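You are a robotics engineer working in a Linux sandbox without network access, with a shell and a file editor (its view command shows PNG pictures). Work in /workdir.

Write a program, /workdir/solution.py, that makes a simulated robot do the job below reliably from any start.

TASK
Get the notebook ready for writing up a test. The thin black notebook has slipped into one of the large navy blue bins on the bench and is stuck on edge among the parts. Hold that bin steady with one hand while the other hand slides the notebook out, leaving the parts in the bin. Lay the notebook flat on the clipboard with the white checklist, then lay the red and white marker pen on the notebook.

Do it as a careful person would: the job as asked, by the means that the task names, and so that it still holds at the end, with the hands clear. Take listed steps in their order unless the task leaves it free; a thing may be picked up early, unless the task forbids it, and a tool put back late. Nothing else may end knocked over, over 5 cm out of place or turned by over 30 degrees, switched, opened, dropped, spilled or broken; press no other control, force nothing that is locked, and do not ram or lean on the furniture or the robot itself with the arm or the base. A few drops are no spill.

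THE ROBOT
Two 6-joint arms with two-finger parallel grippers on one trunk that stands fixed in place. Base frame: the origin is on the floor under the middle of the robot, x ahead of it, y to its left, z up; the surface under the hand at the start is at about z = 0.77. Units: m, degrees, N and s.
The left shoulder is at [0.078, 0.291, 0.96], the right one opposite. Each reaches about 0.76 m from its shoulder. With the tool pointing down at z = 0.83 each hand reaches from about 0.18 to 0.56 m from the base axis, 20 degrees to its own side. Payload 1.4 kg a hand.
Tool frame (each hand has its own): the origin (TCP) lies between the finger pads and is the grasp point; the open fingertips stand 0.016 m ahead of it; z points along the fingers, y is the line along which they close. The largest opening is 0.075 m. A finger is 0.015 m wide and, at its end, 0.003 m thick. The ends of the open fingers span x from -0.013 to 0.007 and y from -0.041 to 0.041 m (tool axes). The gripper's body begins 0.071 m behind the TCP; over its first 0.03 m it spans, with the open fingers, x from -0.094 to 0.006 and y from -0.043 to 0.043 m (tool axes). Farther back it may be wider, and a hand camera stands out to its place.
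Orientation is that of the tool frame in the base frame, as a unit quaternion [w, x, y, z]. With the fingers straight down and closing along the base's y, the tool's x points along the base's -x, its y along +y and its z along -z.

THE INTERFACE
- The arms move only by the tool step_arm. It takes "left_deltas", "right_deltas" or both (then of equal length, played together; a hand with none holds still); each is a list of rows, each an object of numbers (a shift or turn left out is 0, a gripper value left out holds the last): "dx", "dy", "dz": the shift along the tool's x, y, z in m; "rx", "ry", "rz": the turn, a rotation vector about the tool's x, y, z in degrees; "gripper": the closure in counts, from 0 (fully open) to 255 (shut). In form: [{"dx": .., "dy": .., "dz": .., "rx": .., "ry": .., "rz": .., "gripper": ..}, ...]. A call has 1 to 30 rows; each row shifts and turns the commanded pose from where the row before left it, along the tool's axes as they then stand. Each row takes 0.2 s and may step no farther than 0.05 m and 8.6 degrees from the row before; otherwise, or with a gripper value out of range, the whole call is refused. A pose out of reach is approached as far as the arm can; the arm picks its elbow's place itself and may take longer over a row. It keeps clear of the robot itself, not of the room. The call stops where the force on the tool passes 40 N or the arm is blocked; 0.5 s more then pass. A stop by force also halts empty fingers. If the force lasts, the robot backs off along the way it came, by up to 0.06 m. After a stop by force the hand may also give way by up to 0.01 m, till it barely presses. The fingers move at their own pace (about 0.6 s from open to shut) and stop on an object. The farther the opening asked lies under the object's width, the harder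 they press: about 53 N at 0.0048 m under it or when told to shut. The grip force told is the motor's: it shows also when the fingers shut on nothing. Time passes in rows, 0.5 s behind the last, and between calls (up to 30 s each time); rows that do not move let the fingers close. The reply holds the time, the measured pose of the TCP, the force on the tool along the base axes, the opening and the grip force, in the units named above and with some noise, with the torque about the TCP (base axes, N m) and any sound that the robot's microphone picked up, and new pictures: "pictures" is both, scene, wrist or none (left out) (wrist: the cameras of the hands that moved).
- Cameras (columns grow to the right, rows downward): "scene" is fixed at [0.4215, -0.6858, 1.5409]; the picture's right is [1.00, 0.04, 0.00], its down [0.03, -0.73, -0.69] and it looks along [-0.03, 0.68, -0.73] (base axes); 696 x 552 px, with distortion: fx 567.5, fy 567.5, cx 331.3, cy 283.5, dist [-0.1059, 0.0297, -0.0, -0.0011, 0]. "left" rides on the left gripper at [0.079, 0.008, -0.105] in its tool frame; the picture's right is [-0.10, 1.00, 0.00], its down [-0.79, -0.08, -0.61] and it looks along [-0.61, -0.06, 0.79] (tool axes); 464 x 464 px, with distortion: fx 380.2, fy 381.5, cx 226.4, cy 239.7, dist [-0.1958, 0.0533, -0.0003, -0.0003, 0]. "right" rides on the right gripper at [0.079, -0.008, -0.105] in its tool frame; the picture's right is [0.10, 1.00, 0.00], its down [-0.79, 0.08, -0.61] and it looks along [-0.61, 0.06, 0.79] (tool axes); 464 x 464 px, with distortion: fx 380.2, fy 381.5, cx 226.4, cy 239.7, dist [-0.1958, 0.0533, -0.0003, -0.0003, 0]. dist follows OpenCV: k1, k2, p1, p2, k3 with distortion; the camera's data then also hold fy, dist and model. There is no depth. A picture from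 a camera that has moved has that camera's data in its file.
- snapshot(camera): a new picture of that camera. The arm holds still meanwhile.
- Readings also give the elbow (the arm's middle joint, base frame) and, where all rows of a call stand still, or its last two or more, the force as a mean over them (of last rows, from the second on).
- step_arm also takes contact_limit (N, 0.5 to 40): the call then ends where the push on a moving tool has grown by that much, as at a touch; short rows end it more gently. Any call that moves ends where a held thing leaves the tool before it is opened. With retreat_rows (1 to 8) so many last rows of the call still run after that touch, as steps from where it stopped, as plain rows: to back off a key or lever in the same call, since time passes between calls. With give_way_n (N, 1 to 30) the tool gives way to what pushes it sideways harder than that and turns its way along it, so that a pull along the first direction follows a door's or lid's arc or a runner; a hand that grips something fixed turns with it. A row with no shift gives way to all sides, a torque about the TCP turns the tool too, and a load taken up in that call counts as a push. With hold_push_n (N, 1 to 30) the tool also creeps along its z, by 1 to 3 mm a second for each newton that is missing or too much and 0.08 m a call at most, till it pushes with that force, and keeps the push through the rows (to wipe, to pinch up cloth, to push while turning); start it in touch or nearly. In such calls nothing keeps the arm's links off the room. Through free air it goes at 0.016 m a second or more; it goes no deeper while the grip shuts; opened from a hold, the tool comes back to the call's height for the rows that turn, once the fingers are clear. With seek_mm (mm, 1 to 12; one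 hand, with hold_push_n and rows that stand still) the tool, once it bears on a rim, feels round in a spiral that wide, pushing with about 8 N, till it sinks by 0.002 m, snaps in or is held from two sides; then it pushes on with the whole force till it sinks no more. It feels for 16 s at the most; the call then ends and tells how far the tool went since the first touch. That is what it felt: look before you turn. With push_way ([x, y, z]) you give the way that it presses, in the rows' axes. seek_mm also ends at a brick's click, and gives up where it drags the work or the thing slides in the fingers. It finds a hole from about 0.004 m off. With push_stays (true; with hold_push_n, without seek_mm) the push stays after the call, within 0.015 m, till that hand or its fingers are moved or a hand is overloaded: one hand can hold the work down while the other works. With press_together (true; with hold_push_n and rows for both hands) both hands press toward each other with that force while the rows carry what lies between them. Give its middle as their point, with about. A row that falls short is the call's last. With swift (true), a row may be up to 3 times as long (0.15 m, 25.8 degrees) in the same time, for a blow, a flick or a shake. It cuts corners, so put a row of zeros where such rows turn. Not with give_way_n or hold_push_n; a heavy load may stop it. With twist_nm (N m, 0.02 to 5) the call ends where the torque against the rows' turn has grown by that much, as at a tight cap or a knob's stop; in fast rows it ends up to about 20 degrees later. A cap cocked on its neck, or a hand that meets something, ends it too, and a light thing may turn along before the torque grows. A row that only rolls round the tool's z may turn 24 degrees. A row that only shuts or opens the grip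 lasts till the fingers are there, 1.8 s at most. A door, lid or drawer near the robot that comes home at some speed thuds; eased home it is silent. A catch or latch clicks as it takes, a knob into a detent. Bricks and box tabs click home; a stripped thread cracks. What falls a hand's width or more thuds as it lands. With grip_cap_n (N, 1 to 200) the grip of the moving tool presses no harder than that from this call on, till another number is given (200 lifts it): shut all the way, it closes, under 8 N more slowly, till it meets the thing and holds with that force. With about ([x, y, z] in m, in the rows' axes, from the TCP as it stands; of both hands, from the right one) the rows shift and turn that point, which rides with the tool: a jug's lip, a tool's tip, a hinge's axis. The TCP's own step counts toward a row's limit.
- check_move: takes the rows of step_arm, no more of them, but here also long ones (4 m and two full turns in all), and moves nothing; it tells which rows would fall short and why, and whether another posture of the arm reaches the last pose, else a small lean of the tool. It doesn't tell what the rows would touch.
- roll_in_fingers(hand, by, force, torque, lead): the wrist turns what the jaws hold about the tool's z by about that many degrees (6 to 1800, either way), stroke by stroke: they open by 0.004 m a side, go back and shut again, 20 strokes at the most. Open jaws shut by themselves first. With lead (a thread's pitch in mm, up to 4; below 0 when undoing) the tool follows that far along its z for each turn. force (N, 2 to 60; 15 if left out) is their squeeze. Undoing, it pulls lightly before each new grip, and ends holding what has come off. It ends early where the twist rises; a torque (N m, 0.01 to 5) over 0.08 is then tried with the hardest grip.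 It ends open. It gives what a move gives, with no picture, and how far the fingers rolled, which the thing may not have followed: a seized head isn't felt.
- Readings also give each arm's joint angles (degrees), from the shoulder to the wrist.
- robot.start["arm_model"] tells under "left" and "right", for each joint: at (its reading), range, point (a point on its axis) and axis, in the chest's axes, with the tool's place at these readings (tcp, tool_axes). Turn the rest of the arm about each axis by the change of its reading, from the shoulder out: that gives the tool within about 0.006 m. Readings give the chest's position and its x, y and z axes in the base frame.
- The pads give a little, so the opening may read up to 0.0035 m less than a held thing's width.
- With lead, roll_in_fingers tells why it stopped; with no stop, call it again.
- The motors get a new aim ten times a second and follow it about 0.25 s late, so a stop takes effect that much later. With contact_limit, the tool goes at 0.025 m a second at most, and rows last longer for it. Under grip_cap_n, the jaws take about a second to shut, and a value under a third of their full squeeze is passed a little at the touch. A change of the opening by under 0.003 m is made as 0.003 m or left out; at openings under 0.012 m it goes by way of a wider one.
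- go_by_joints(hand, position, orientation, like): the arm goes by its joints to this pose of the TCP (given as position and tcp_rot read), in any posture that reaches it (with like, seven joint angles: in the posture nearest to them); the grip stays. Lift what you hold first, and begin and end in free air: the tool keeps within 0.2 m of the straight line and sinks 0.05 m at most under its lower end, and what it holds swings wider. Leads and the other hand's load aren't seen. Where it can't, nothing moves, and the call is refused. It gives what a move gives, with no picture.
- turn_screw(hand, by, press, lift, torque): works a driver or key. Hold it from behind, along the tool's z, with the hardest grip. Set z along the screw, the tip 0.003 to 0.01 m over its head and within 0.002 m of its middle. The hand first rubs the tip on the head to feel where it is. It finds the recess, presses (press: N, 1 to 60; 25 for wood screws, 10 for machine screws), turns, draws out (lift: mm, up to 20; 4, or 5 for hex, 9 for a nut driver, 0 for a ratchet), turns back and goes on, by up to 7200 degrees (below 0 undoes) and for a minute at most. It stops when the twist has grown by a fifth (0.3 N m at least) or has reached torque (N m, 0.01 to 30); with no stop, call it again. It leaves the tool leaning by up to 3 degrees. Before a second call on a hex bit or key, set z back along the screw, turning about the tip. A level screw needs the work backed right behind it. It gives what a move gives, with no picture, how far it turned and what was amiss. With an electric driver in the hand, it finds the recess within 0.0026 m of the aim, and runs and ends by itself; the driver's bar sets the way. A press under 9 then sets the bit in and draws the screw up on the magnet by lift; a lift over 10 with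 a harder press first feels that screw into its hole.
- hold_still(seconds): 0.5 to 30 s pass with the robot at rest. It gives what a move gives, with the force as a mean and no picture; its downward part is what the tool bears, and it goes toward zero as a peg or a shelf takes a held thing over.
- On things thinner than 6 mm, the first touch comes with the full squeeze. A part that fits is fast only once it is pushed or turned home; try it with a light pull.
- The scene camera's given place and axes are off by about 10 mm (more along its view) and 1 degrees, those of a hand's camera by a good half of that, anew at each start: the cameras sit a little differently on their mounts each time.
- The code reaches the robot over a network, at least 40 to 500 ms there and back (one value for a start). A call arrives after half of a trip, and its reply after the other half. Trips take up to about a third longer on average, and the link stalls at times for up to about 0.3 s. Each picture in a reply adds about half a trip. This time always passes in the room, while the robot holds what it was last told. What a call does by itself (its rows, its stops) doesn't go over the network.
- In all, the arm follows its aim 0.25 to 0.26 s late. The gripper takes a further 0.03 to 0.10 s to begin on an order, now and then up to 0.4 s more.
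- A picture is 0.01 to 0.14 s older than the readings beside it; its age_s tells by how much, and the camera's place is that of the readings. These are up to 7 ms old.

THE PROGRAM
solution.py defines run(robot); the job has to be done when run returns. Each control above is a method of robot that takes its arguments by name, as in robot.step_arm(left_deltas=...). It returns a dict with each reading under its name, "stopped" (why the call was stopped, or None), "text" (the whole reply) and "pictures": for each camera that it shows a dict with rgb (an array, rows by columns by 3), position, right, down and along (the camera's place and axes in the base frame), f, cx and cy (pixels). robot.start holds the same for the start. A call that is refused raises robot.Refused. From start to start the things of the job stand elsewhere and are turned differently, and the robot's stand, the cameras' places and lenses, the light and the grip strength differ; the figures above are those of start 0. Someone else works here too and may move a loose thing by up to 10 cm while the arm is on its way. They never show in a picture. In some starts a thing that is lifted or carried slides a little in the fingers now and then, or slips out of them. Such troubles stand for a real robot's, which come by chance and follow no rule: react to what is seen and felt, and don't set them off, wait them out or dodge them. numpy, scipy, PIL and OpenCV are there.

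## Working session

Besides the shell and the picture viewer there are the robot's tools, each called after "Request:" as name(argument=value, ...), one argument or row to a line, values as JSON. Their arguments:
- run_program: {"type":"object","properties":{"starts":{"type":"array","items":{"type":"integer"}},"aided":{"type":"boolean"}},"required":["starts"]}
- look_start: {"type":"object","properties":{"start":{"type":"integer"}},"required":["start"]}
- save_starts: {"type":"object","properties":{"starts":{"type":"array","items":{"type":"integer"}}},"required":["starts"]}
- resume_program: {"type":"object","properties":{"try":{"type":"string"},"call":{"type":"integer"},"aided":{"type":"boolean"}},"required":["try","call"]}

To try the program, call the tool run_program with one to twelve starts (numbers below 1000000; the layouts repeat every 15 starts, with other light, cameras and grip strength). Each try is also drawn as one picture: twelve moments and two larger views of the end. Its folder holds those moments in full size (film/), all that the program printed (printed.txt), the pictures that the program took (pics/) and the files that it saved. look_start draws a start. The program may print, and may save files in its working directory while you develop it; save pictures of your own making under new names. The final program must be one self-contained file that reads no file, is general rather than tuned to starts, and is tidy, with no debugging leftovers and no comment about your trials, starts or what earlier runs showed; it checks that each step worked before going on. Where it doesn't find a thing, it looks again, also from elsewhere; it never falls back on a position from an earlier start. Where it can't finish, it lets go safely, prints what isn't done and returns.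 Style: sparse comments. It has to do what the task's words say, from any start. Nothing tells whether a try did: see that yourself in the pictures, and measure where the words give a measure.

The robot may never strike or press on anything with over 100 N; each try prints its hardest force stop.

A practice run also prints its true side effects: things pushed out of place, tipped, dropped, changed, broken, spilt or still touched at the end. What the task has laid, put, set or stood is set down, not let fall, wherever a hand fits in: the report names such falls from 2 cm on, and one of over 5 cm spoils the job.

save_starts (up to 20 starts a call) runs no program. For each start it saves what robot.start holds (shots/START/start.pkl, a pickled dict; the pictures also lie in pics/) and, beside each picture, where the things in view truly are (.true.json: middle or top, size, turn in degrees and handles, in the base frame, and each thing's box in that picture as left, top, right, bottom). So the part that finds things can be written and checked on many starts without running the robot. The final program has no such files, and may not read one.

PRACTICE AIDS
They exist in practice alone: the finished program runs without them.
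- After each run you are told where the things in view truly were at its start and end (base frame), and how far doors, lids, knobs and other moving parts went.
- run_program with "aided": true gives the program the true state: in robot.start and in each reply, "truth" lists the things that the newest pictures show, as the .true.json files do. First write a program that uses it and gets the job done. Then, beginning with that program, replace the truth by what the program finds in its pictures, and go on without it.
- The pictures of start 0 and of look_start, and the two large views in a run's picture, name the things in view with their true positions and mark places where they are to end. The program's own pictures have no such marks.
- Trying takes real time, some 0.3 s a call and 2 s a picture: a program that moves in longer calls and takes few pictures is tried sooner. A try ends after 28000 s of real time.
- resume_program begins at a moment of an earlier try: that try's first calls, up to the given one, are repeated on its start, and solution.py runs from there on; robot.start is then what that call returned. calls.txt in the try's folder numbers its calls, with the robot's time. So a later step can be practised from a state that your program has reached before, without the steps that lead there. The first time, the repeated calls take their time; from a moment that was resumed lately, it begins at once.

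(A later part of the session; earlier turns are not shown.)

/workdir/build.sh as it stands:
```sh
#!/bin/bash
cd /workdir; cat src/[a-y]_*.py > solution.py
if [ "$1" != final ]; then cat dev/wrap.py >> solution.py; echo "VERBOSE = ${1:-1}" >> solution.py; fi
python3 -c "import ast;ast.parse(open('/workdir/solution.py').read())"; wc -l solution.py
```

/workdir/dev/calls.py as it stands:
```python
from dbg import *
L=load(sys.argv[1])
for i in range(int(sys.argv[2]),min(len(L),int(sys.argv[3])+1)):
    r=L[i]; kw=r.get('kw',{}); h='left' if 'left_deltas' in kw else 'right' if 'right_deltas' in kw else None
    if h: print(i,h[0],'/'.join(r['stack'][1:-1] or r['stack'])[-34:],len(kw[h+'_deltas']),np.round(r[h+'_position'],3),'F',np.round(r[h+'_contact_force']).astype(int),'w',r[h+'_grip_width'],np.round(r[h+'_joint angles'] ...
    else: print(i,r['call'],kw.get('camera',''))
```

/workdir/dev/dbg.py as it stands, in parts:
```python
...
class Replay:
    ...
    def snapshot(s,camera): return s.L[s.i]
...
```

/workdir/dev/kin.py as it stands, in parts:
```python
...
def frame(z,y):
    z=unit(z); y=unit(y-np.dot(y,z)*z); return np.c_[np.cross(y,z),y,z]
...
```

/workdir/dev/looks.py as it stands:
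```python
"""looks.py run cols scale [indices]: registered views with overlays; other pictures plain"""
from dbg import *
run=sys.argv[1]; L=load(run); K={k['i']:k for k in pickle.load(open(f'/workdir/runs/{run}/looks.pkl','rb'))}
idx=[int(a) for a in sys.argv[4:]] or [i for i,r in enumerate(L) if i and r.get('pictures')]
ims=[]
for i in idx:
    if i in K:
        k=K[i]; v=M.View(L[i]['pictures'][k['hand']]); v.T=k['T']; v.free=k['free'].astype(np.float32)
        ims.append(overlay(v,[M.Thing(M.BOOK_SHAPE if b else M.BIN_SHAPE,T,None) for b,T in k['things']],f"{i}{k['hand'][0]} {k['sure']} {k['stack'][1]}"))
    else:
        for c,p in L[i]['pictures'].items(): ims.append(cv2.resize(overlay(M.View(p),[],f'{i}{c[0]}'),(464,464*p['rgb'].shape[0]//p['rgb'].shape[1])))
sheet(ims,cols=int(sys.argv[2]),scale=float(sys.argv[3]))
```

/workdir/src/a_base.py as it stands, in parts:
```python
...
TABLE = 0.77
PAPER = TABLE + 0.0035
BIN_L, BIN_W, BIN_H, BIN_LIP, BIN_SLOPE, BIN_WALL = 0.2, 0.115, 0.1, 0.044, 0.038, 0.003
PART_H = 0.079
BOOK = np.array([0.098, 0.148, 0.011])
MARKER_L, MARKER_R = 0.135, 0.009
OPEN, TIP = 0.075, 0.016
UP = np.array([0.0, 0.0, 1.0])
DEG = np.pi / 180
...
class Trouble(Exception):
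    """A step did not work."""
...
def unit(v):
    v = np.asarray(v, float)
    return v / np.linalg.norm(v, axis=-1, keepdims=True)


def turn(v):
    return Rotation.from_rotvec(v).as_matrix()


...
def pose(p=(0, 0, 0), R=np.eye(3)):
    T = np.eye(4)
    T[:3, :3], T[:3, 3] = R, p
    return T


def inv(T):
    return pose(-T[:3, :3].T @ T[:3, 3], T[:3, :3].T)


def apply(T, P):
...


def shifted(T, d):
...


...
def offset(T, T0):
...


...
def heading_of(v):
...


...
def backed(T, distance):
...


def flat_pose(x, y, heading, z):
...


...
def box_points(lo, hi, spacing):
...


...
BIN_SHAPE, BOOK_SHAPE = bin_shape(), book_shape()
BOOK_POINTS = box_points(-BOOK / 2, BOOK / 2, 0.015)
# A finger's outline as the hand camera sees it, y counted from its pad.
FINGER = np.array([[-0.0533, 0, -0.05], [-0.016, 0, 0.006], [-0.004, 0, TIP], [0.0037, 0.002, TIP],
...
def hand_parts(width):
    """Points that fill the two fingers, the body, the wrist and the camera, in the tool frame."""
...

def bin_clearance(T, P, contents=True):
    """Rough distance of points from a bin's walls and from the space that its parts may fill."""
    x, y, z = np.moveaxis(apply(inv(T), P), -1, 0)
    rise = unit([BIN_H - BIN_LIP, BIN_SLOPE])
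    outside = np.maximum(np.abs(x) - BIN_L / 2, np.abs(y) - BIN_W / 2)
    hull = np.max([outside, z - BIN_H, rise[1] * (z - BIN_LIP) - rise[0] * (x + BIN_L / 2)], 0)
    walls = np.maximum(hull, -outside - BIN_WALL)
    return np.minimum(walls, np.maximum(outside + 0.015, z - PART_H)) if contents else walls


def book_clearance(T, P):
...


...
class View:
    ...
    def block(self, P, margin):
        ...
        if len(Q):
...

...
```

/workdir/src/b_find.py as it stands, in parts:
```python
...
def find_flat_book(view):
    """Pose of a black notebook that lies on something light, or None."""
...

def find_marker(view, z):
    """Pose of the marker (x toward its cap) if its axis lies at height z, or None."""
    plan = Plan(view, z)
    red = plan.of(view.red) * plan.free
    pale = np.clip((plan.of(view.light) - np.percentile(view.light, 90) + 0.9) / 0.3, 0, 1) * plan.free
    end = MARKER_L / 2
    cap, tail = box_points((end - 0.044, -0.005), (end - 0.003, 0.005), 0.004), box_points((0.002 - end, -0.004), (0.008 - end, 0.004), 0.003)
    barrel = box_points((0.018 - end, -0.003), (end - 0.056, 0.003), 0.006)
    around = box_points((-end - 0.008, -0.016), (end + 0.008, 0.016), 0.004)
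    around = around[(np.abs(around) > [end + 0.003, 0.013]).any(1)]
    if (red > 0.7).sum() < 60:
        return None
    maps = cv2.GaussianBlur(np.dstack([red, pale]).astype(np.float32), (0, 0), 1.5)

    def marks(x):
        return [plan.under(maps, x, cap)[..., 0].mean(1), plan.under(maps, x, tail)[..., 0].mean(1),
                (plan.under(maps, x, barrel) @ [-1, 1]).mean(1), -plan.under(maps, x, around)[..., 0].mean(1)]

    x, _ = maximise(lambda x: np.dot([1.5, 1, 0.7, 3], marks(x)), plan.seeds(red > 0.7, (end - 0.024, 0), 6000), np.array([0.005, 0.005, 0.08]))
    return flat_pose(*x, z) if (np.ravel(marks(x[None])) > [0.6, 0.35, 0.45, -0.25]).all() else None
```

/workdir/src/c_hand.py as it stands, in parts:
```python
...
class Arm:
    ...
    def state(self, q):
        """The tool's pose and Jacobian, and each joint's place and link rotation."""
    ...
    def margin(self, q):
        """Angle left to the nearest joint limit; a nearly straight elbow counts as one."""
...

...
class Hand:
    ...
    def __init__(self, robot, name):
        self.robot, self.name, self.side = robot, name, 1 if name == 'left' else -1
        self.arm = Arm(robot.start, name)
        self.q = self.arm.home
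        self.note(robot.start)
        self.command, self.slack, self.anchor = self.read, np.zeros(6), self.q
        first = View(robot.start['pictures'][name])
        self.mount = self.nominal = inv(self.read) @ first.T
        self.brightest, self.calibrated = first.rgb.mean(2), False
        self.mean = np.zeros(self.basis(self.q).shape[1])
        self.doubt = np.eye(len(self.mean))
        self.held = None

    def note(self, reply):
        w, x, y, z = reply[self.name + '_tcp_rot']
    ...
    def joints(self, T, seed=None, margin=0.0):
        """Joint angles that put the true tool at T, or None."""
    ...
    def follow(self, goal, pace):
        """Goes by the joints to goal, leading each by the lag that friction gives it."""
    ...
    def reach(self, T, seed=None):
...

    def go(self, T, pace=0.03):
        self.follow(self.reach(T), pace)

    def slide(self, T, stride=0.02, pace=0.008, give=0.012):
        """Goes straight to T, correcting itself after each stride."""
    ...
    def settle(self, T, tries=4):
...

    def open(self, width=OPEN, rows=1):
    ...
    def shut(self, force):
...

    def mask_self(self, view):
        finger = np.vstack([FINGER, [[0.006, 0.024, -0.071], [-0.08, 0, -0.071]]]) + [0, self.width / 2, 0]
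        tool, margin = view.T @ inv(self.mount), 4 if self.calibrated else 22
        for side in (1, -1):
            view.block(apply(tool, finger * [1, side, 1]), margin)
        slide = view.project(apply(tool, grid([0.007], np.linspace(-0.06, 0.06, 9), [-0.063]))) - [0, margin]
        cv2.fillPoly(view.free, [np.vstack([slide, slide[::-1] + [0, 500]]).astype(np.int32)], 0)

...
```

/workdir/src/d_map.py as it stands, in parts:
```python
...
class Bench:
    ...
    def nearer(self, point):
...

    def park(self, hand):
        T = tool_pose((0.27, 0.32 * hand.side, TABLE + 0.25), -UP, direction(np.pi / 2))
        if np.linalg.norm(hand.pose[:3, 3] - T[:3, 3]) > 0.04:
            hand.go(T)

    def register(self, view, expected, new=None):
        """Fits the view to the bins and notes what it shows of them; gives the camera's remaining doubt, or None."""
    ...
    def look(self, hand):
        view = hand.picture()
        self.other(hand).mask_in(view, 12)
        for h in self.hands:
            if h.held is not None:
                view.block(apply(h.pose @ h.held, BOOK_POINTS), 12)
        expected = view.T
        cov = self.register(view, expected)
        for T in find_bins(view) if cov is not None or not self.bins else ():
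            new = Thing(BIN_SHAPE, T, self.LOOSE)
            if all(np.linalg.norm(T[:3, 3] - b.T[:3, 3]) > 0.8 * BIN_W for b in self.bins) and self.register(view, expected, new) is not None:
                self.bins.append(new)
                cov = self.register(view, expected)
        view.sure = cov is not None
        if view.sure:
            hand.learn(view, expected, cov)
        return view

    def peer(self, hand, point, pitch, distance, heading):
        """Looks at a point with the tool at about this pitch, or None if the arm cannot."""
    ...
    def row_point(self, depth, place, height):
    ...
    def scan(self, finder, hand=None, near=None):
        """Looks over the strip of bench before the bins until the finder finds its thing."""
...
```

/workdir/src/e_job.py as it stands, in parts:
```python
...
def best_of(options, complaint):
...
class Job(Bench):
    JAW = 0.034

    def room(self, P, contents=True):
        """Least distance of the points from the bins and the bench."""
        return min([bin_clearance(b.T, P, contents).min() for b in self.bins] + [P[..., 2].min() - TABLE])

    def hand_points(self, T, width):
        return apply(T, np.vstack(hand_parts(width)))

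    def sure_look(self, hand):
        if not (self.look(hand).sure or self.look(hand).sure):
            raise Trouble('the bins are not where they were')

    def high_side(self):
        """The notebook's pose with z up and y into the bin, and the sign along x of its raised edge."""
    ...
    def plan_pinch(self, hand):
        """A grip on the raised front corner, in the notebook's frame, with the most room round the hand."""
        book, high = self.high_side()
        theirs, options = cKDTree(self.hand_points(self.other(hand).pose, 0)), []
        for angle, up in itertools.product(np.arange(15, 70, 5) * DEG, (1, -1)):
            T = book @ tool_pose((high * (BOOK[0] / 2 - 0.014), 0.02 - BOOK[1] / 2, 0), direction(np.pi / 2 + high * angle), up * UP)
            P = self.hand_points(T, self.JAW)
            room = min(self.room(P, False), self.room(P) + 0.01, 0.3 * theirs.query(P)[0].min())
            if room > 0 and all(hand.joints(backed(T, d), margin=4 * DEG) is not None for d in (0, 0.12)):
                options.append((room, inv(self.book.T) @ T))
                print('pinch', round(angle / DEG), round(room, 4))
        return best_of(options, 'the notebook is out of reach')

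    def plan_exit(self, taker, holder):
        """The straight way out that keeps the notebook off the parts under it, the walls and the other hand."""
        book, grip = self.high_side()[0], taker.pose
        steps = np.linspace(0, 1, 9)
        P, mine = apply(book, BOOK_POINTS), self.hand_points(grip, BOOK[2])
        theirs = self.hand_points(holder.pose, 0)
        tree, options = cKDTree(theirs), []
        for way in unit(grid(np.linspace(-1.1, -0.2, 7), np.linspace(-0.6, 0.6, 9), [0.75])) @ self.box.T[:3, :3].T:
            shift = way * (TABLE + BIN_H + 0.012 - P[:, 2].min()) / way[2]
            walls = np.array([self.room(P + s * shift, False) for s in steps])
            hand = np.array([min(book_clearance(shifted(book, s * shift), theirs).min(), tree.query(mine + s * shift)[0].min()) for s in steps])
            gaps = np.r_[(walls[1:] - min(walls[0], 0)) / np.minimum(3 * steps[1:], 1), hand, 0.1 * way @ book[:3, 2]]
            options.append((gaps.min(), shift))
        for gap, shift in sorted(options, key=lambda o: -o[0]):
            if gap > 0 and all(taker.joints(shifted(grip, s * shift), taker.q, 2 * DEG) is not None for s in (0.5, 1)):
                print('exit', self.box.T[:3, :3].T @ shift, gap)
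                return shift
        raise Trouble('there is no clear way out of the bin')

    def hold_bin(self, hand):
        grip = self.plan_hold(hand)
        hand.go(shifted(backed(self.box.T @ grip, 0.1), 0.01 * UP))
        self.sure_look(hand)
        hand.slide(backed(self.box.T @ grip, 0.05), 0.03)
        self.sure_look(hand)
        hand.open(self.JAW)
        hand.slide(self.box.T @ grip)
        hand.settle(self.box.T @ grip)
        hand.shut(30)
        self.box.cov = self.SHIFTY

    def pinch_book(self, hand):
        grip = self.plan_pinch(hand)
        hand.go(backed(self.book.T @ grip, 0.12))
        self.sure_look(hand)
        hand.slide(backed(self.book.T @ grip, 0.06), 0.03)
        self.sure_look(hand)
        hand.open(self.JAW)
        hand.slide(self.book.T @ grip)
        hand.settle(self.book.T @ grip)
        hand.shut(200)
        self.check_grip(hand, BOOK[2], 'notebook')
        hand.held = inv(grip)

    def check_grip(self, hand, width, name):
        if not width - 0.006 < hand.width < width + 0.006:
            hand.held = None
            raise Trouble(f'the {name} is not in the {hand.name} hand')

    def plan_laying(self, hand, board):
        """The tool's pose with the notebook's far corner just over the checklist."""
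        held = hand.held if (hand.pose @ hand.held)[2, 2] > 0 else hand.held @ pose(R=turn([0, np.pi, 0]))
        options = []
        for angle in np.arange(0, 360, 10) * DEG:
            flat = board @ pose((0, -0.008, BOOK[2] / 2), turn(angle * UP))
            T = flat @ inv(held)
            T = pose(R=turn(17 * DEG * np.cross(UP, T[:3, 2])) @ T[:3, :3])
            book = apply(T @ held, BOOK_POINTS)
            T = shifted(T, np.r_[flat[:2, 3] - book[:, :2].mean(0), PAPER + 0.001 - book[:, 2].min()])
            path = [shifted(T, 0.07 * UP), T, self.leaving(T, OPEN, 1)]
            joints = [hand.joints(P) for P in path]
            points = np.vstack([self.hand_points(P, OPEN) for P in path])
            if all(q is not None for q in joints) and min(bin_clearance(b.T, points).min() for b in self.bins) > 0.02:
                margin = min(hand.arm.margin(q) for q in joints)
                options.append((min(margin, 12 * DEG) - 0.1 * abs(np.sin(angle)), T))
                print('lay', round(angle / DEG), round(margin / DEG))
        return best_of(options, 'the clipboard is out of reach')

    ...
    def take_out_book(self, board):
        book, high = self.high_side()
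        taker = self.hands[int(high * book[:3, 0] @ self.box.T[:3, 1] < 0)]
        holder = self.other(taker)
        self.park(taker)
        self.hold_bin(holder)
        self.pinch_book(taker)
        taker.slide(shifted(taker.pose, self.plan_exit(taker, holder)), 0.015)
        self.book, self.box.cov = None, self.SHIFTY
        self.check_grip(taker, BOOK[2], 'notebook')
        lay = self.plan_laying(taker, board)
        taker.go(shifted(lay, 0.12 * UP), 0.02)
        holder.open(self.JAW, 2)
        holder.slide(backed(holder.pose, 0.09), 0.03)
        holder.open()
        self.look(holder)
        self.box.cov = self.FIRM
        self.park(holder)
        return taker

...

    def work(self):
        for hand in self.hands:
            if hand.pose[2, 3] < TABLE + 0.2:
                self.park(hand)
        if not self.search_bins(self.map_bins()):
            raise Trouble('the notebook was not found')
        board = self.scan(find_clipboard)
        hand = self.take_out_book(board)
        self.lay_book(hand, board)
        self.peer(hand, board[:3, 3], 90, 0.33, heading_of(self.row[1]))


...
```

View /workdir/v/a.png

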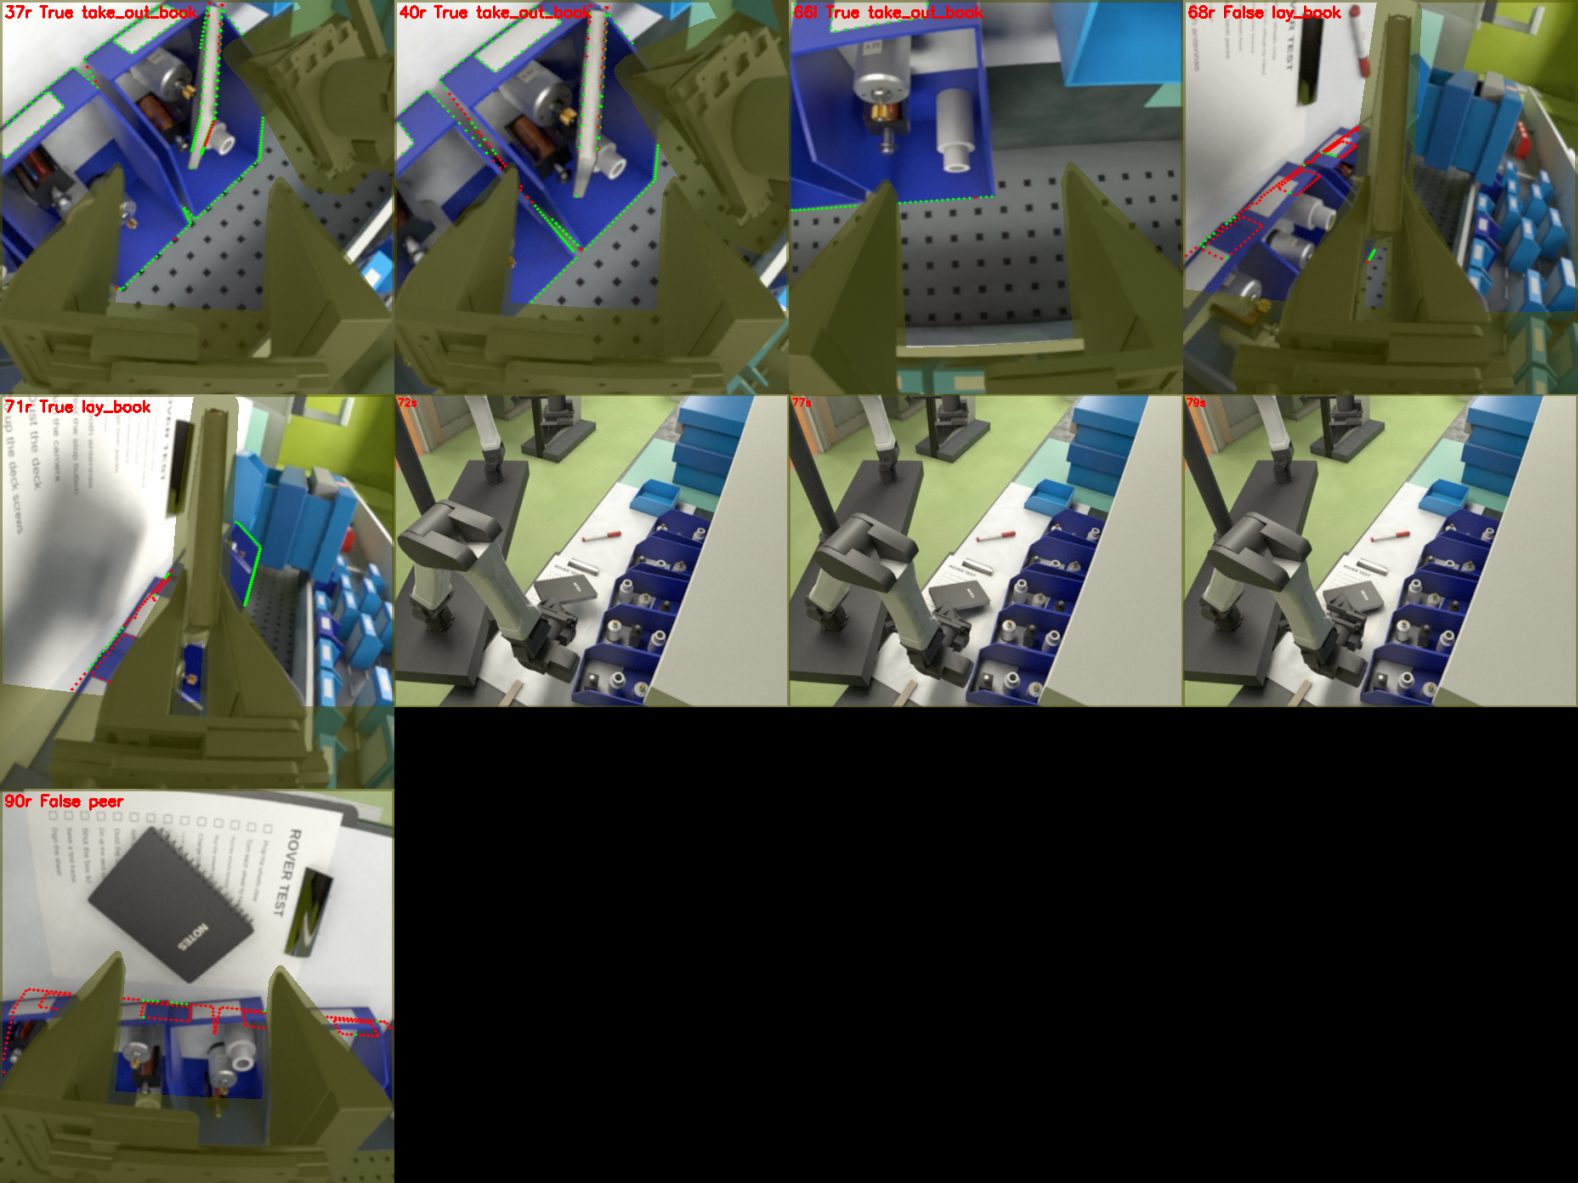

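```bash
cd /workdir && python3 - <<'E'
s=open('src/a_base.py').read()
s=s.replace('''def bin_clearance(T, P, contents=True):
    """Rough distance of points from a bin's walls and from the space that its parts may fill."""''','''def bin_clearance(T, P, fill=BIN_H):
    """Rough distance of points from a bin that is filled to this height."""''')
s=s.replace('''    walls = np.maximum(hull, -outside - BIN_WALL)
    return np.minimum(walls, np.maximum(outside + 0.015, z - PART_H)) if contents else walls
''','''    return np.maximum(hull, np.minimum(-outside - BIN_WALL, z - fill))
''')
s=s.replace("BOOK = np.array([0.098, 0.148, 0.011])","BOOK = np.array([0.098, 0.148, 0.011])")
s=s.replace("BOOK_POINTS = box_points(-BOOK / 2, BOOK / 2, 0.015)","""BOOK_POINTS = box_points(-BOOK / 2, BOOK / 2, 0.015)
MARKER_POINTS = box_points(-MARKER / 2, MARKER / 2, 0.02)""")
s=s.replace("MARKER_L, MARKER_R = 0.135, 0.009","MARKER = np.array([0.135, 0.018, 0.018])")
open('src/a_base.py','w').write(s)
s=open('src/b_find.py').read()
s=s.replace("end = MARKER_L / 2","end = MARKER[0] / 2")
s=s.replace('''def find_marker(view, z):
    """Pose of the marker (x toward its cap) if its axis lies at height z, or None."""
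''','''def find_marker(view, level=TABLE):
    """Pose of the marker (x toward its cap) if it lies on this level, or None."""
    z = level + MARKER[2] / 2
''')
open('src/b_find.py','w').write(s)
s=open('src/c_hand.py').read()
s=s.replace("        self.held = None\n\n    def note","        self.load = None\n\n    def note")
s=s.replace('''    def go(self, T, pace=0.03):
        self.follow(self.reach(T), pace)

''','')
s=s.replace("        self.held = None\n\n    def shut","        self.load = None\n\n    def shut")
s=s.replace('''    def mask_self(self, view):''','''    def outline(self, width=None):
        """Points of the hand and of what it holds, in the tool frame."""
        return np.vstack(hand_parts(self.width if width is None else width) + ([] if self.load is None else [self.load]))

    def mask_self(self, view):''')
open('src/c_hand.py','w').write(s)
s=open('src/d_map.py').read()
s=s.replace("            hand.go(T)\n\n    def register","            self.travel(hand, T)\n\n    def register")
s=s.replace("                hand.go(T)\n","                self.travel(hand, T)\n")
s=s.replace('''            if h.held is not None:
                view.block(apply(h.pose @ h.held, BOOK_POINTS), 12)''','''            if h.load is not None:
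                view.block(apply(h.pose, h.load), 12)''')
s=s.replace('''    def park(self, hand):''','''    def room(self, P, fill=BIN_H):
        """Least distance of the points from the bins."""
        return min((bin_clearance(b.T, P, fill).min() for b in self.bins), default=1.0)

    def travel(self, hand, T, pace=0.03):
        """Goes to T by the joints, with a detour if the direct way passes low or close to anything."""
        other, outline, goal = self.other(hand), hand.outline()[::2], hand.reach(T)
        theirs, fix = cKDTree(apply(other.pose, other.outline())), inv(hand.arm.state(goal)[0]) @ T

        def gap(q):
            P = apply(hand.arm.state(q)[0] @ fix, outline)
            gaps = [self.room(P), P[:, 2].min() - TABLE - 0.07, theirs.query(P, distance_upper_bound=0.04)[0].min()]
            gaps += [book_clearance(self.book.T, P).min()] if self.book else []
            return min(gaps + ([0.05 - ((P - self.row[0]) @ self.row[1]).max()] if self.row else []))

        s = np.linspace(0, 1, 17)
        length = np.linalg.norm(T[:3, 3] - hand.pose[:3, 3])
        need = np.minimum(np.minimum(gap(hand.q) + 0.25 * length * s, gap(goal) + 0.25 * length * (1 - s)), 0.035)

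        def score(via):
            path = np.vstack([np.linspace(hand.q, via, 9), np.linspace(via, goal, 9)[1:]])
            return min(0, min(gap(q) - n for q, n in zip(path, need)) + 0.004) - 0.002 * np.linalg.norm(via - middle)

        middle = via = (hand.q + goal) / 2
        best, rng = score(via), np.random.default_rng(0)
        for _ in range(150):
            if best > -0.003:
                break
            trial = np.clip(via + 0.15 * rng.normal(size=6), *(hand.arm.range + [4 * DEG, -4 * DEG]).T)
            value = score(trial) if hand.arm.margin(trial) > 0 else -1
            via, best = (trial, value) if value > best else (via, best)
        if via is not middle:
            print('via', ((via - middle) / DEG).round(), round(best, 4))
        if best < -0.025:
            raise Trouble(f'the {hand.name} hand has no clear way')
        for q in [goal] if via is middle else [via, goal]:
            hand.follow(q, pace)

    def park(self, hand):''')
open('src/d_map.py','w').write(s)

s=open('src/e_job.py').read()
a=s.index('    def room('); b=s.index('    def sure_look(')
s=s[:a]+s[b:]
s=s.replace("cKDTree(self.hand_points(self.other(hand).pose, 0))","cKDTree(apply(self.other(hand).pose, self.other(hand).outline()))")
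s=s.replace("P = self.hand_points(T, self.JAW)","P = apply(T, hand.outline(self.JAW))")
s=s.replace("min(self.room(P, False), self.room(P) + 0.01, 0.3","min(self.room(P, PART_H - 0.01), 0.3")
s=s.replace("                print('pinch', round(angle / DEG), round(room, 4))\n","")
s=s.replace("self.hand_points(grip, BOOK[2])","apply(grip, np.vstack(hand_parts(BOOK[2])))").replace("self.hand_points(holder.pose, 0)","apply(holder.pose, holder.outline())")
s=s.replace("self.room(P + s * shift, False)","self.room(P + s * shift, 0)")
s=s.replace("hand.go(shifted(backed(self.box.T @ grip, 0.1), 0.01 * UP))","self.travel(hand, shifted(backed(self.box.T @ grip, 0.1), 0.01 * UP))")
s=s.replace("hand.go(backed(self.book.T @ grip, 0.12))","self.travel(hand, backed(self.book.T @ grip, 0.12))")
s=s.replace("        hand.held = inv(grip)\n","        self.in_hand, hand.load = inv(grip), apply(inv(grip), BOOK_POINTS)\n")
s=s.replace("            hand.held = None\n","            hand.load = None\n")
s=s.replace("held = hand.held if (hand.pose @ hand.held)[2, 2] > 0 else hand.held @ pose(R=turn([0, np.pi, 0]))","held = self.in_hand")
s=s.replace("self.in_hand, hand.load = inv(grip), apply(inv(grip), BOOK_POINTS)","self.in_hand = inv(self.book.T @ grip) @ self.high_side()[0]\n        hand.load = apply(self.in_hand, BOOK_POINTS)")
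s=s.replace("points = np.vstack([self.hand_points(P, OPEN) for P in path])","points = np.vstack([apply(P, np.vstack(hand_parts(OPEN))) for P in path])")
s=s.replace("min(bin_clearance(b.T, points).min() for b in self.bins) > 0.02","self.room(points) > 0.02")
s=s.replace("                print('lay', round(angle / DEG), round(margin / DEG))\n","")
s=s.replace("taker.go(shifted(lay, 0.12 * UP), 0.02)","self.travel(taker, shifted(lay, 0.12 * UP), 0.02)")
s=s.replace('''    def work(self):''','''    def plan_marker(self, hand, marker, book):
        """The tool's pose for taking the marker, with the most ease there and over the notebook."""
        options = []
        for sense, lean, roll in itertools.product((0, np.pi), (0, 10, -10, 20, -20), (0, 10, -10)):
            down = flat_pose(*marker[:2, 3], heading_of(marker[:, 0]) + sense, marker[2, 3]) @ pose(R=np.diag([-1, 1, -1]))
            T = backed(down @ pose(R=turn([0, lean * DEG, 0]) @ turn([roll * DEG, 0, 0])), 0.008)
            T = shifted(T, (TABLE + 0.002 - apply(T, hand.outline(MARKER[1]))[:, 2].min()) * UP)
            cost = abs(lean) + 3 * abs(roll)
            if self.room(apply(T, hand.outline(self.WIDE))) > 0.008 and all(hand.joints(P, margin=2 * DEG) is not None for P in (T, self.over(T))):
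                options.append((cost, T))
        for _, T in sorted(options, key=lambda option: option[0]):
            if self.placings(hand, inv(T) @ marker, book):
                return T
        raise Trouble('the marker is out of reach')

    def over(self, T):
        """A pose above T from which the hand's camera shows all of the marker."""
        return shifted(T, 0.075 * UP + 0.025 * unit(T[:3, 0] * [1, 1, 0]))

    def placings(self, hand, held, book):
        """Poses of the tool that lay the held marker along the notebook, each with its merit."""
        options = []
        for sense, skew, roll in itertools.product((0, 180), (0, 15, -15, 30, -30), (0, 7, -7, 14, -14, 21, -21)):
            marker = book @ pose((0, 0, (BOOK[2] + MARKER[2]) / 2 + 0.003), turn((90 + sense + skew) * DEG * UP) @ turn([roll * DEG, 0, 0]))
            T = marker @ inv(held)
            merit = -abs(roll) - 0.3 * abs(skew)
            if merit > max([m for m, _ in options], default=-99) and all(hand.joints(P, margin=2 * DEG) is not None for P in (T, shifted(T, 0.06 * UP))):
                options.append((merit, T))
        return options

    def take_marker(self, marker, book):
        hand = self.nearer(marker[:3, 3])
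        self.park(self.other(hand))
        for _ in range(4):
            grip = self.plan_marker(hand, marker, book)
            self.travel(hand, self.over(grip))
            seen = find_marker(self.look(hand))
            if seen is None:
                raise Trouble('the marker is not where it was')
            print('marker', offset(seen, marker))
            grip, change, marker = seen @ inv(marker) @ grip, offset(seen, marker), seen
            if np.linalg.norm(change[:3]) < 0.012 and np.linalg.norm(change[3:]) < 10 * DEG:
                break
        hand.open(self.WIDE)
        hand.slide(shifted(grip, 0.03 * UP), 0.03)
        hand.slide(grip, 0.015)
        hand.settle(grip)
        hand.shut(25)
        held = inv(grip) @ marker
        hand.load = apply(held, MARKER_POINTS)
        hand.slide(shifted(grip, 0.08 * UP), 0.04, 0.015, 0.02)
        self.check_grip(hand, MARKER[1], 'marker')
        return hand, held

    def lay_marker(self, hand, held, book):
        T = best_of(self.placings(hand, held, book), 'the notebook is out of reach')
        self.travel(hand, shifted(T, 0.06 * UP), 0.02)
        self.look(hand)
        self.check_grip(hand, MARKER[1], 'marker')
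        hand.slide(T)
        hand.settle(T)
        self.robot.snapshot(camera='scene')
        hand.open(0.032, 3)
        hand.slide(shifted(T, 0.06 * UP), 0.03, 0.01, 0.02)
        hand.open()

    def work(self):''')
s=s.replace("    JAW = 0.034\n","    JAW, WIDE = 0.034, 0.05\n")
s=s.replace("""        self.peer(hand, board[:3, 3], 90, 0.33, heading_of(self.row[1]))
""","""        book = find_flat_book(self.peer(hand, board[:3, 3], 88, 0.33, heading_of(self.row[1])))
        print('book', inv(board) @ book)
        marker = self.scan(find_marker, near=self.row_point(-0.2, 0.2, 0))
        hand, held = self.take_marker(marker, book)
        self.lay_marker(hand, held, book)
        self.park(hand)
        view = self.peer(self.other(hand), board[:3, 3], 88, 0.33, heading_of(self.row[1]))
        print('end', inv(find_flat_book(view)) @ find_marker(view, PAPER + BOOK[2]))
""")
open('src/e_job.py','w').write(s)
E
./build.sh
```

```text
1247 solution.py
```

Request:
run_program(
  starts=[0],
)

```text
start 0: the program ran to its end; ended at 197 s after 115 calls; force stops 0; side effects: none; picture: runs/009_start0/film.png
truly, at the start (base frame, m): large navy bin middle [0.714, 0.065, 0.82], turned -116.0 degrees; notebook middle [0.687, 0.088, 0.836], turned -98.0 degrees; clipboard middle [0.355, -0.168, 0.779], turned -26.0 degrees; marker pen middle [0.458, 0.092, 0.779], turned 16.0 degrees; small motor middle [0.502, -0.233, 0.811], turned -116.0 degrees; nylon bush middle [0.56, -0.111, 0.811], turned -116.0 degrees; small solenoid middle [0.433, -0.377, 0.811], turned -116.0 degrees; small solenoid middle [0.552, -0.255, 0.811], turned -116.0 degrees; large navy bin middle [0.552, -0.273, 0.82], turned -116.0 degrees; small motor middle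 [0.6, -0.155, 0.811], turned -116.0 degrees; small solenoid middle [0.595, -0.038, 0.811], turned -116.0 degrees; nylon bush middle [0.489, -0.387, 0.811], turned -116.0 degrees; large navy bin middle [0.606, -0.161, 0.82], turned -116.0 degrees; small motor middle [0.654, 0.084, 0.811], turned -116.0 degrees; large navy bin middle [0.498, -0.386, 0.82], turned -116.0 degrees; wooden strip middle [0.23, -0.48, 0.775], turned -116.0 degrees
truly, at the end (base frame, m): large navy bin middle [0.715, 0.065, 0.82], turned -116.0 degrees; notebook middle [0.349, -0.178, 0.78], turned -55.0 degrees; clipboard middle [0.355, -0.168, 0.779], turned -26.0 degrees; marker pen middle [0.348, -0.182, 0.796], turned 34.0 degrees; small motor middle [0.502, -0.233, 0.811], turned -116.0 degrees; nylon bush middle [0.56, -0.111, 0.811], turned -116.0 degrees; small solenoid middle [0.552, -0.255, 0.811], turned -116.0 degrees; small solenoid middle [0.433, -0.377, 0.811], turned -116.0 degrees; large navy bin middle [0.552, -0.273, 0.82], turned -116.0 degrees; small motor middle [0.6, -0.155, 0.811], turned -116.0 degrees; small solenoid middle [0.595, -0.038, 0.811], turned -116.0 degrees; nylon bush middle [0.489, -0.387, 0.811], turned -116.0 degrees; large navy bin middle [0.606, -0.161, 0.82], turned -116.0 degrees; large navy bin middle [0.498, -0.386, 0.82], turned -116.0 degrees; nylon bush middle [0.598, -0.287, 0.811], turned -116.0 degrees; small solenoid middle [0.645, -0.189, 0.811], turned -116.0 degrees
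truly, parts that move: top workshop drawer slides from 0 (shut) to 400 (open) mm: 0 at the start, 0 to 0 on the way, 0 at the end
look 4 l ['map_bins', 'peer'] True 0.85 212 [-1  0 -8] 1.8 2 
look 7 r ['map_bins', 'peer'] True 0.92 182 [ 5 -3 -5] 4.0 2 
look 9 r ['map_bins', 'peer'] True 0.81 302 [-1  1  3] 0.4 4 
look 11 r ['map_bins', 'peer'] True 0.96 269 [-1  0 -3] 0.2 5 
look 14 l ['search_bins', 'peer'] True 0.98 164 [3 3 0] 0.4 5 
look 17 r ['search_bins', 'peer'] True 0.92 115 [  2 -10  -1] 0.7 5 
look 19 r ['scan', 'peer'] True 0.91 206 [ 1 -3  0] 0.6 5 (np.float64(0.93), array([-0.032,  0.006,  0.066]))
look 22 l ['take_out_book', 'hold_bin'] True 0.85 119 [ 2 -2  0] 0.3 5 (np.float64(0.76), array([-0.033,  0.006,  0.064]))
look 25 l ['take_out_book', 'hold_bin'] True 0.77 107 [2 0 1] 0.1 5 (np.float64(0.68), array([-0.034,  0.007,  0.064]))
look 34 r ['take_out_book', 'pinch_book'] True 0.97 150 [-1  2 -4] 0.2 5 (np.float64(0.88), array([-0.034,  0.007,  0.065]))
look 37 r ['take_out_book', 'pinch_book'] True 0.81 164 [-1  2  0] 0.3 5 (np.float64(0.82), array([-0.034,  0.007,  0.065]))
exit [-0.1128 -0.0423  0.1057] 0.006921064679396636
via [  7. -12. -14.   7. -11.   3.] -0.0008
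look 62 l ['take_out_book', '_dlook'] False 0.86 37 [0 0 0] 0.0 5 
look 64 r ['lay_book', '_dlook'] True 0.99 156 [ 2 -3 -1] 0.9 5 
look 67 r ['lay_book', '_dlook'] True 1.0 142 [1 0 0] 0.2 5 
look 84 r ['peer', '_dlook'] True 0.95 173 [0 0 0] 0.2 5 
book [[ 0.8643  0.503   0.     -0.0002]
 [-0.503   0.8643  0.     -0.0126]
 [ 0.      0.      1.      0.0055]
 [ 0.      0.      0.      1.    ]]
look 87 l ['scan', 'peer'] True 0.93 177 [3 1 0] 0.4 5 
look 89 l ['take_marker', '_dlook'] True 0.99 69 [0 0 0] 0.3 5 
marker [-0.0002 -0.0007  0.      0.      0.      0.0177]
via [-20.  -2. -11.  -6.  -5.  -3.] -0.0008
look 103 l ['lay_marker', '_dlook'] True 0.92 83 [-4  0 -3] 1.0 5 
look 115 r ['peer', '_dlook'] True 0.95 177 [0 0 0] 0.1 5 
end [[-0.0294  0.9996  0.     -0.    ]
 [-0.9996 -0.0294  0.      0.0028]
 [ 0.      0.      1.      0.0145]
 [ 0.      0.      0.      1.    ]]
calls 116 time 196.7
```

View /workdir/runs/009_start0/film.png

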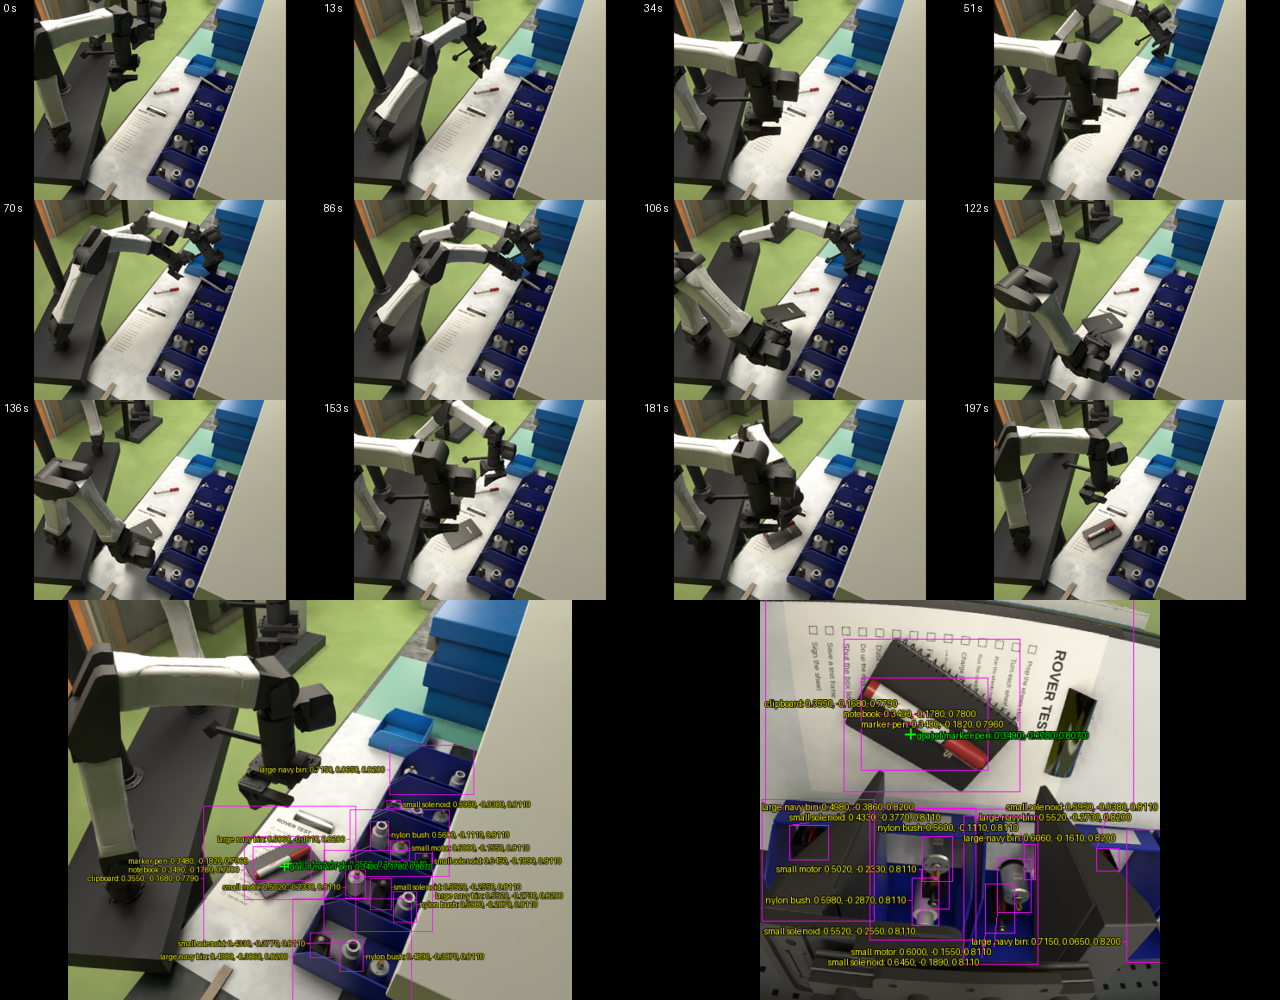

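```bash
cd /workdir && python3 dev/looks.py 009_start0 4 0.85 64 67 68 84 87 89 103 115; python3 dev/calls.py 009_start0 65 115; cp solution.py dev/good1.py
```

```text
65 r lay_book/slide/follow 5 [ 0.33  -0.244  0.914] F [ 1 -2  1] w 0.0126 [-24  13 139  19  15   7] 
66 r lay_book/slide/follow 5 [ 0.328 -0.243  0.876] F [0 0 1] w 0.0126 [-24  22 140  12  14   4] 
67 snapshot right
68 snapshot scene
69 r lay_book/slide/follow 3 [ 0.326 -0.242  0.856] F [-1 -1  0] w 0.0126 [-24  27 140   8  14   3] 
70 r lay_book/slide/follow 3 [ 0.327 -0.241  0.836] F [ 0  0 -1] w 0.0126 [-24  32 140   2  14   5] 
71 snapshot scene
72 r lay_book/open 6 [ 0.328 -0.241  0.839] F [ 1 -1 -3] w 0.0598 [-24  32 140   2  13   5] 
73 snapshot scene
74 r lay_book/slide/follow 2 [ 0.326 -0.241  0.827] F [-1  2  1] w 0.0598 [-24  34 141  -1  13   4] 
75 r lay_book/slide/follow 8 [ 0.325 -0.244  0.827] F [-1  1 -2] w 0.0598 [-22  26 140   7  26   7] 
76 r lay_book/slide/follow 8 [ 0.33  -0.249  0.825] F [-1  0 -4] w 0.0598 [-18  19 139  12  40  11] 
77 r lay_book/slide/follow 4 [ 0.323 -0.255  0.822] F [ 0  0 -3] w 0.0598 [-17  17 139  16  46  11] 
78 r lay_book/slide/follow 2 [ 0.315 -0.268  0.821] F [-2  1 -1] w 0.0598 [-20  16 139  19  47   6] 
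79 r lay_book/slide/follow 2 [ 0.311 -0.283  0.82 ] F [-2  3 -1] w 0.0598 [-24  17 138  22  47   2] 
80 r lay_book/slide/follow 3 [ 0.312 -0.283  0.87 ] F [ 1  0 -3] w 0.0598 [-23   9 133  35  47   3] 
81 r lay_book/slide/follow 3 [ 0.311 -0.283  0.921] F [ 0  1 -2] w 0.0598 [-24   2 127  48  47   2] 
82 r lay_book/open 2 [ 0.312 -0.285  0.922] F [ 2  0 -1] w 0.0748 [-24   2 127  48  47   2] 
83 r peer/travel/follow 7 [ 0.309 -0.132  0.976] F [-5 -3 -3] w 0.0748 [26  9 96 72 87 51] 
84 snapshot right
85 r scan/peer/park/travel/follow 7 [ 0.274 -0.318  1.027] F [ 2  2 -1] w 0.0748 [-6 -4 97 85 87 -7] 
86 l scan/peer/travel/follow 8 [0.442 0.173 0.976] F [-8  3 -3] w 0.075 [19 34 60 79 90 -6] 
87 snapshot left
88 l take_marker/travel/follow 6 [0.438 0.081 0.866] F [-2  2  0] w 0.075 [26 47 65 67 90 40] 
89 snapshot left
90 l take_marker/open 2 [0.437 0.081 0.864] F [1 1 1] w 0.05 [27 47 65 67 91 40] 
91 l take_marker/slide/follow 4 [0.449 0.084 0.846] F [-6  2  0] w 0.05 [26 50 64 65 91 40] 
92 l take_marker/slide/follow 4 [0.461 0.087 0.823] F [-6  2  0] w 0.05 [25 54 62 62 90 39] 
93 l take_marker/slide/follow 2 [0.461 0.088 0.813] F [ 3 -2  1] w 0.05 [24 54 64 60 90 39] 
94 l take_marker/slide/follow 2 [0.462 0.088 0.802] F [ 5 -3  0] w 0.05 [24 55 64 59 90 39] 
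95 l take_marker/slide/follow 2 [0.459 0.089 0.79 ] F [-2  1  0] w 0.05 [24 56 65 58 90 39] 
96 l take_marker/settle/follow 1 [0.461 0.088 0.79 ] F [1 0 0] w 0.05 [24 56 65 57 90 39] 
97 l take_marker/settle/follow 1 [0.462 0.088 0.791] F [-3  2 -1] w 0.05 [24 56 65 57 90 39] 
98 l take_marker/shut 3 [0.464 0.087 0.794] F [ 5 -2 -1] w 0.016 [24 56 65 57 90 39] 
99 l take_marker/slide/follow 3 [0.462 0.087 0.831] F [-6  2 -2] w 0.016 [25 54 60 64 90 39] 
100 l take_marker/slide/follow 3 [0.461 0.089 0.873] F [-6  2 -2] w 0.016 [24 52 54 72 90 39] 
101 l lay_marker/travel/follow 8 [0.577 0.06  0.952] F [-12   4  -4] w 0.016 [20 52 40 60 86 61] 
102 l lay_marker/travel/follow 18 [ 0.343 -0.187  0.876] F [-2  4  0] w 0.016 [55 58 44 62 90 88] 
103 snapshot left
104 l lay_marker/slide/follow 3 [ 0.344 -0.187  0.854] F [0 2 1] w 0.016 [55 58 48 57 90 88] 
105 l lay_marker/slide/follow 3 [ 0.346 -0.189  0.838] F [ 3 -4  2] w 0.016 [55 59 51 53 90 89] 
106 l lay_marker/slide/follow 3 [ 0.349 -0.187  0.817] F [-1  2  1] w 0.016 [55 60 54 49 90 89] 
107 snapshot scene
108 l lay_marker/open 4 [ 0.349 -0.188  0.816] F [-4  5  0] w 0.0321 [55 60 54 49 90 89] 
109 l lay_marker/slide/follow 3 [ 0.348 -0.185  0.832] F [ 4 -6 -3] w 0.0321 [55 59 53 52 90 88] 
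110 l lay_marker/slide/follow 3 [ 0.348 -0.186  0.857] F [ 0 -1 -2] w 0.0321 [55 58 48 57 90 88] 
111 l lay_marker/slide/follow 3 [ 0.348 -0.186  0.877] F [ 1 -1 -2] w 0.0321 [55 57 46 60 90 89] 
112 l lay_marker/open 2 [ 0.349 -0.187  0.883] F [ 2 -3  0] w 0.075 [55 57 45 61 90 89] 
113 l park/travel/follow 20 [0.266 0.321 1.023] F [-2 -1 -2] w 0.075 [ -4  -5 100  84  91  -4] 
114 r peer/travel/follow 7 [ 0.312 -0.134  0.977] F [-4 -2 -3] w 0.0748 [26  9 96 72 88 51] 
115 snapshot right
```

View /workdir/v/a.png

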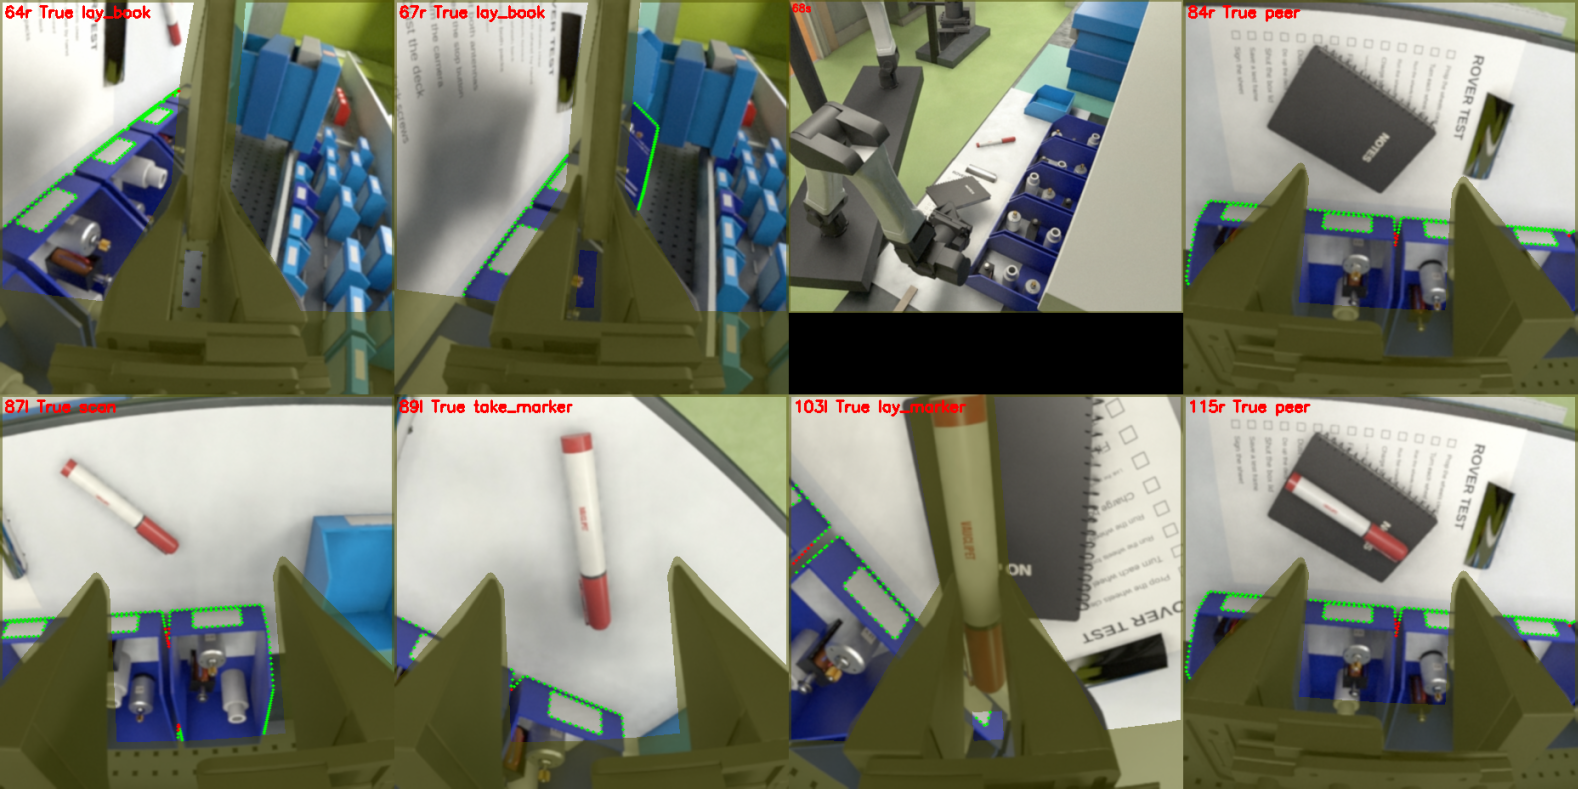

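```bash
cd /workdir && python3 - <<'E'
s=open('src/e_job.py').read()
s=s.replace("        print('book', inv(board) @ book)\n","")
s=s.replace("            print('marker', offset(seen, marker))\n","            print('marker', offset(seen, marker)[[0, 1, 5]])\n")
s=s.replace("                print('exit', self.box.T[:3, :3].T @ shift, gap)\n","")
s=s.replace("print('end', inv(find_flat_book(view)) @ find_marker(view, PAPER + BOOK[2]))","print('end', (inv(find_flat_book(view)) @ find_marker(view, PAPER + BOOK[2]))[:2, 3])")
open('src/e_job.py','w').write(s)
s=open('src/d_map.py').read()
s=s.replace("""        if via is not middle:
            print('via', ((via - middle) / DEG).round(), round(best, 4))
""","")
open('src/d_map.py','w').write(s)
E
./build.sh 0
```

```text
1243 solution.py
```

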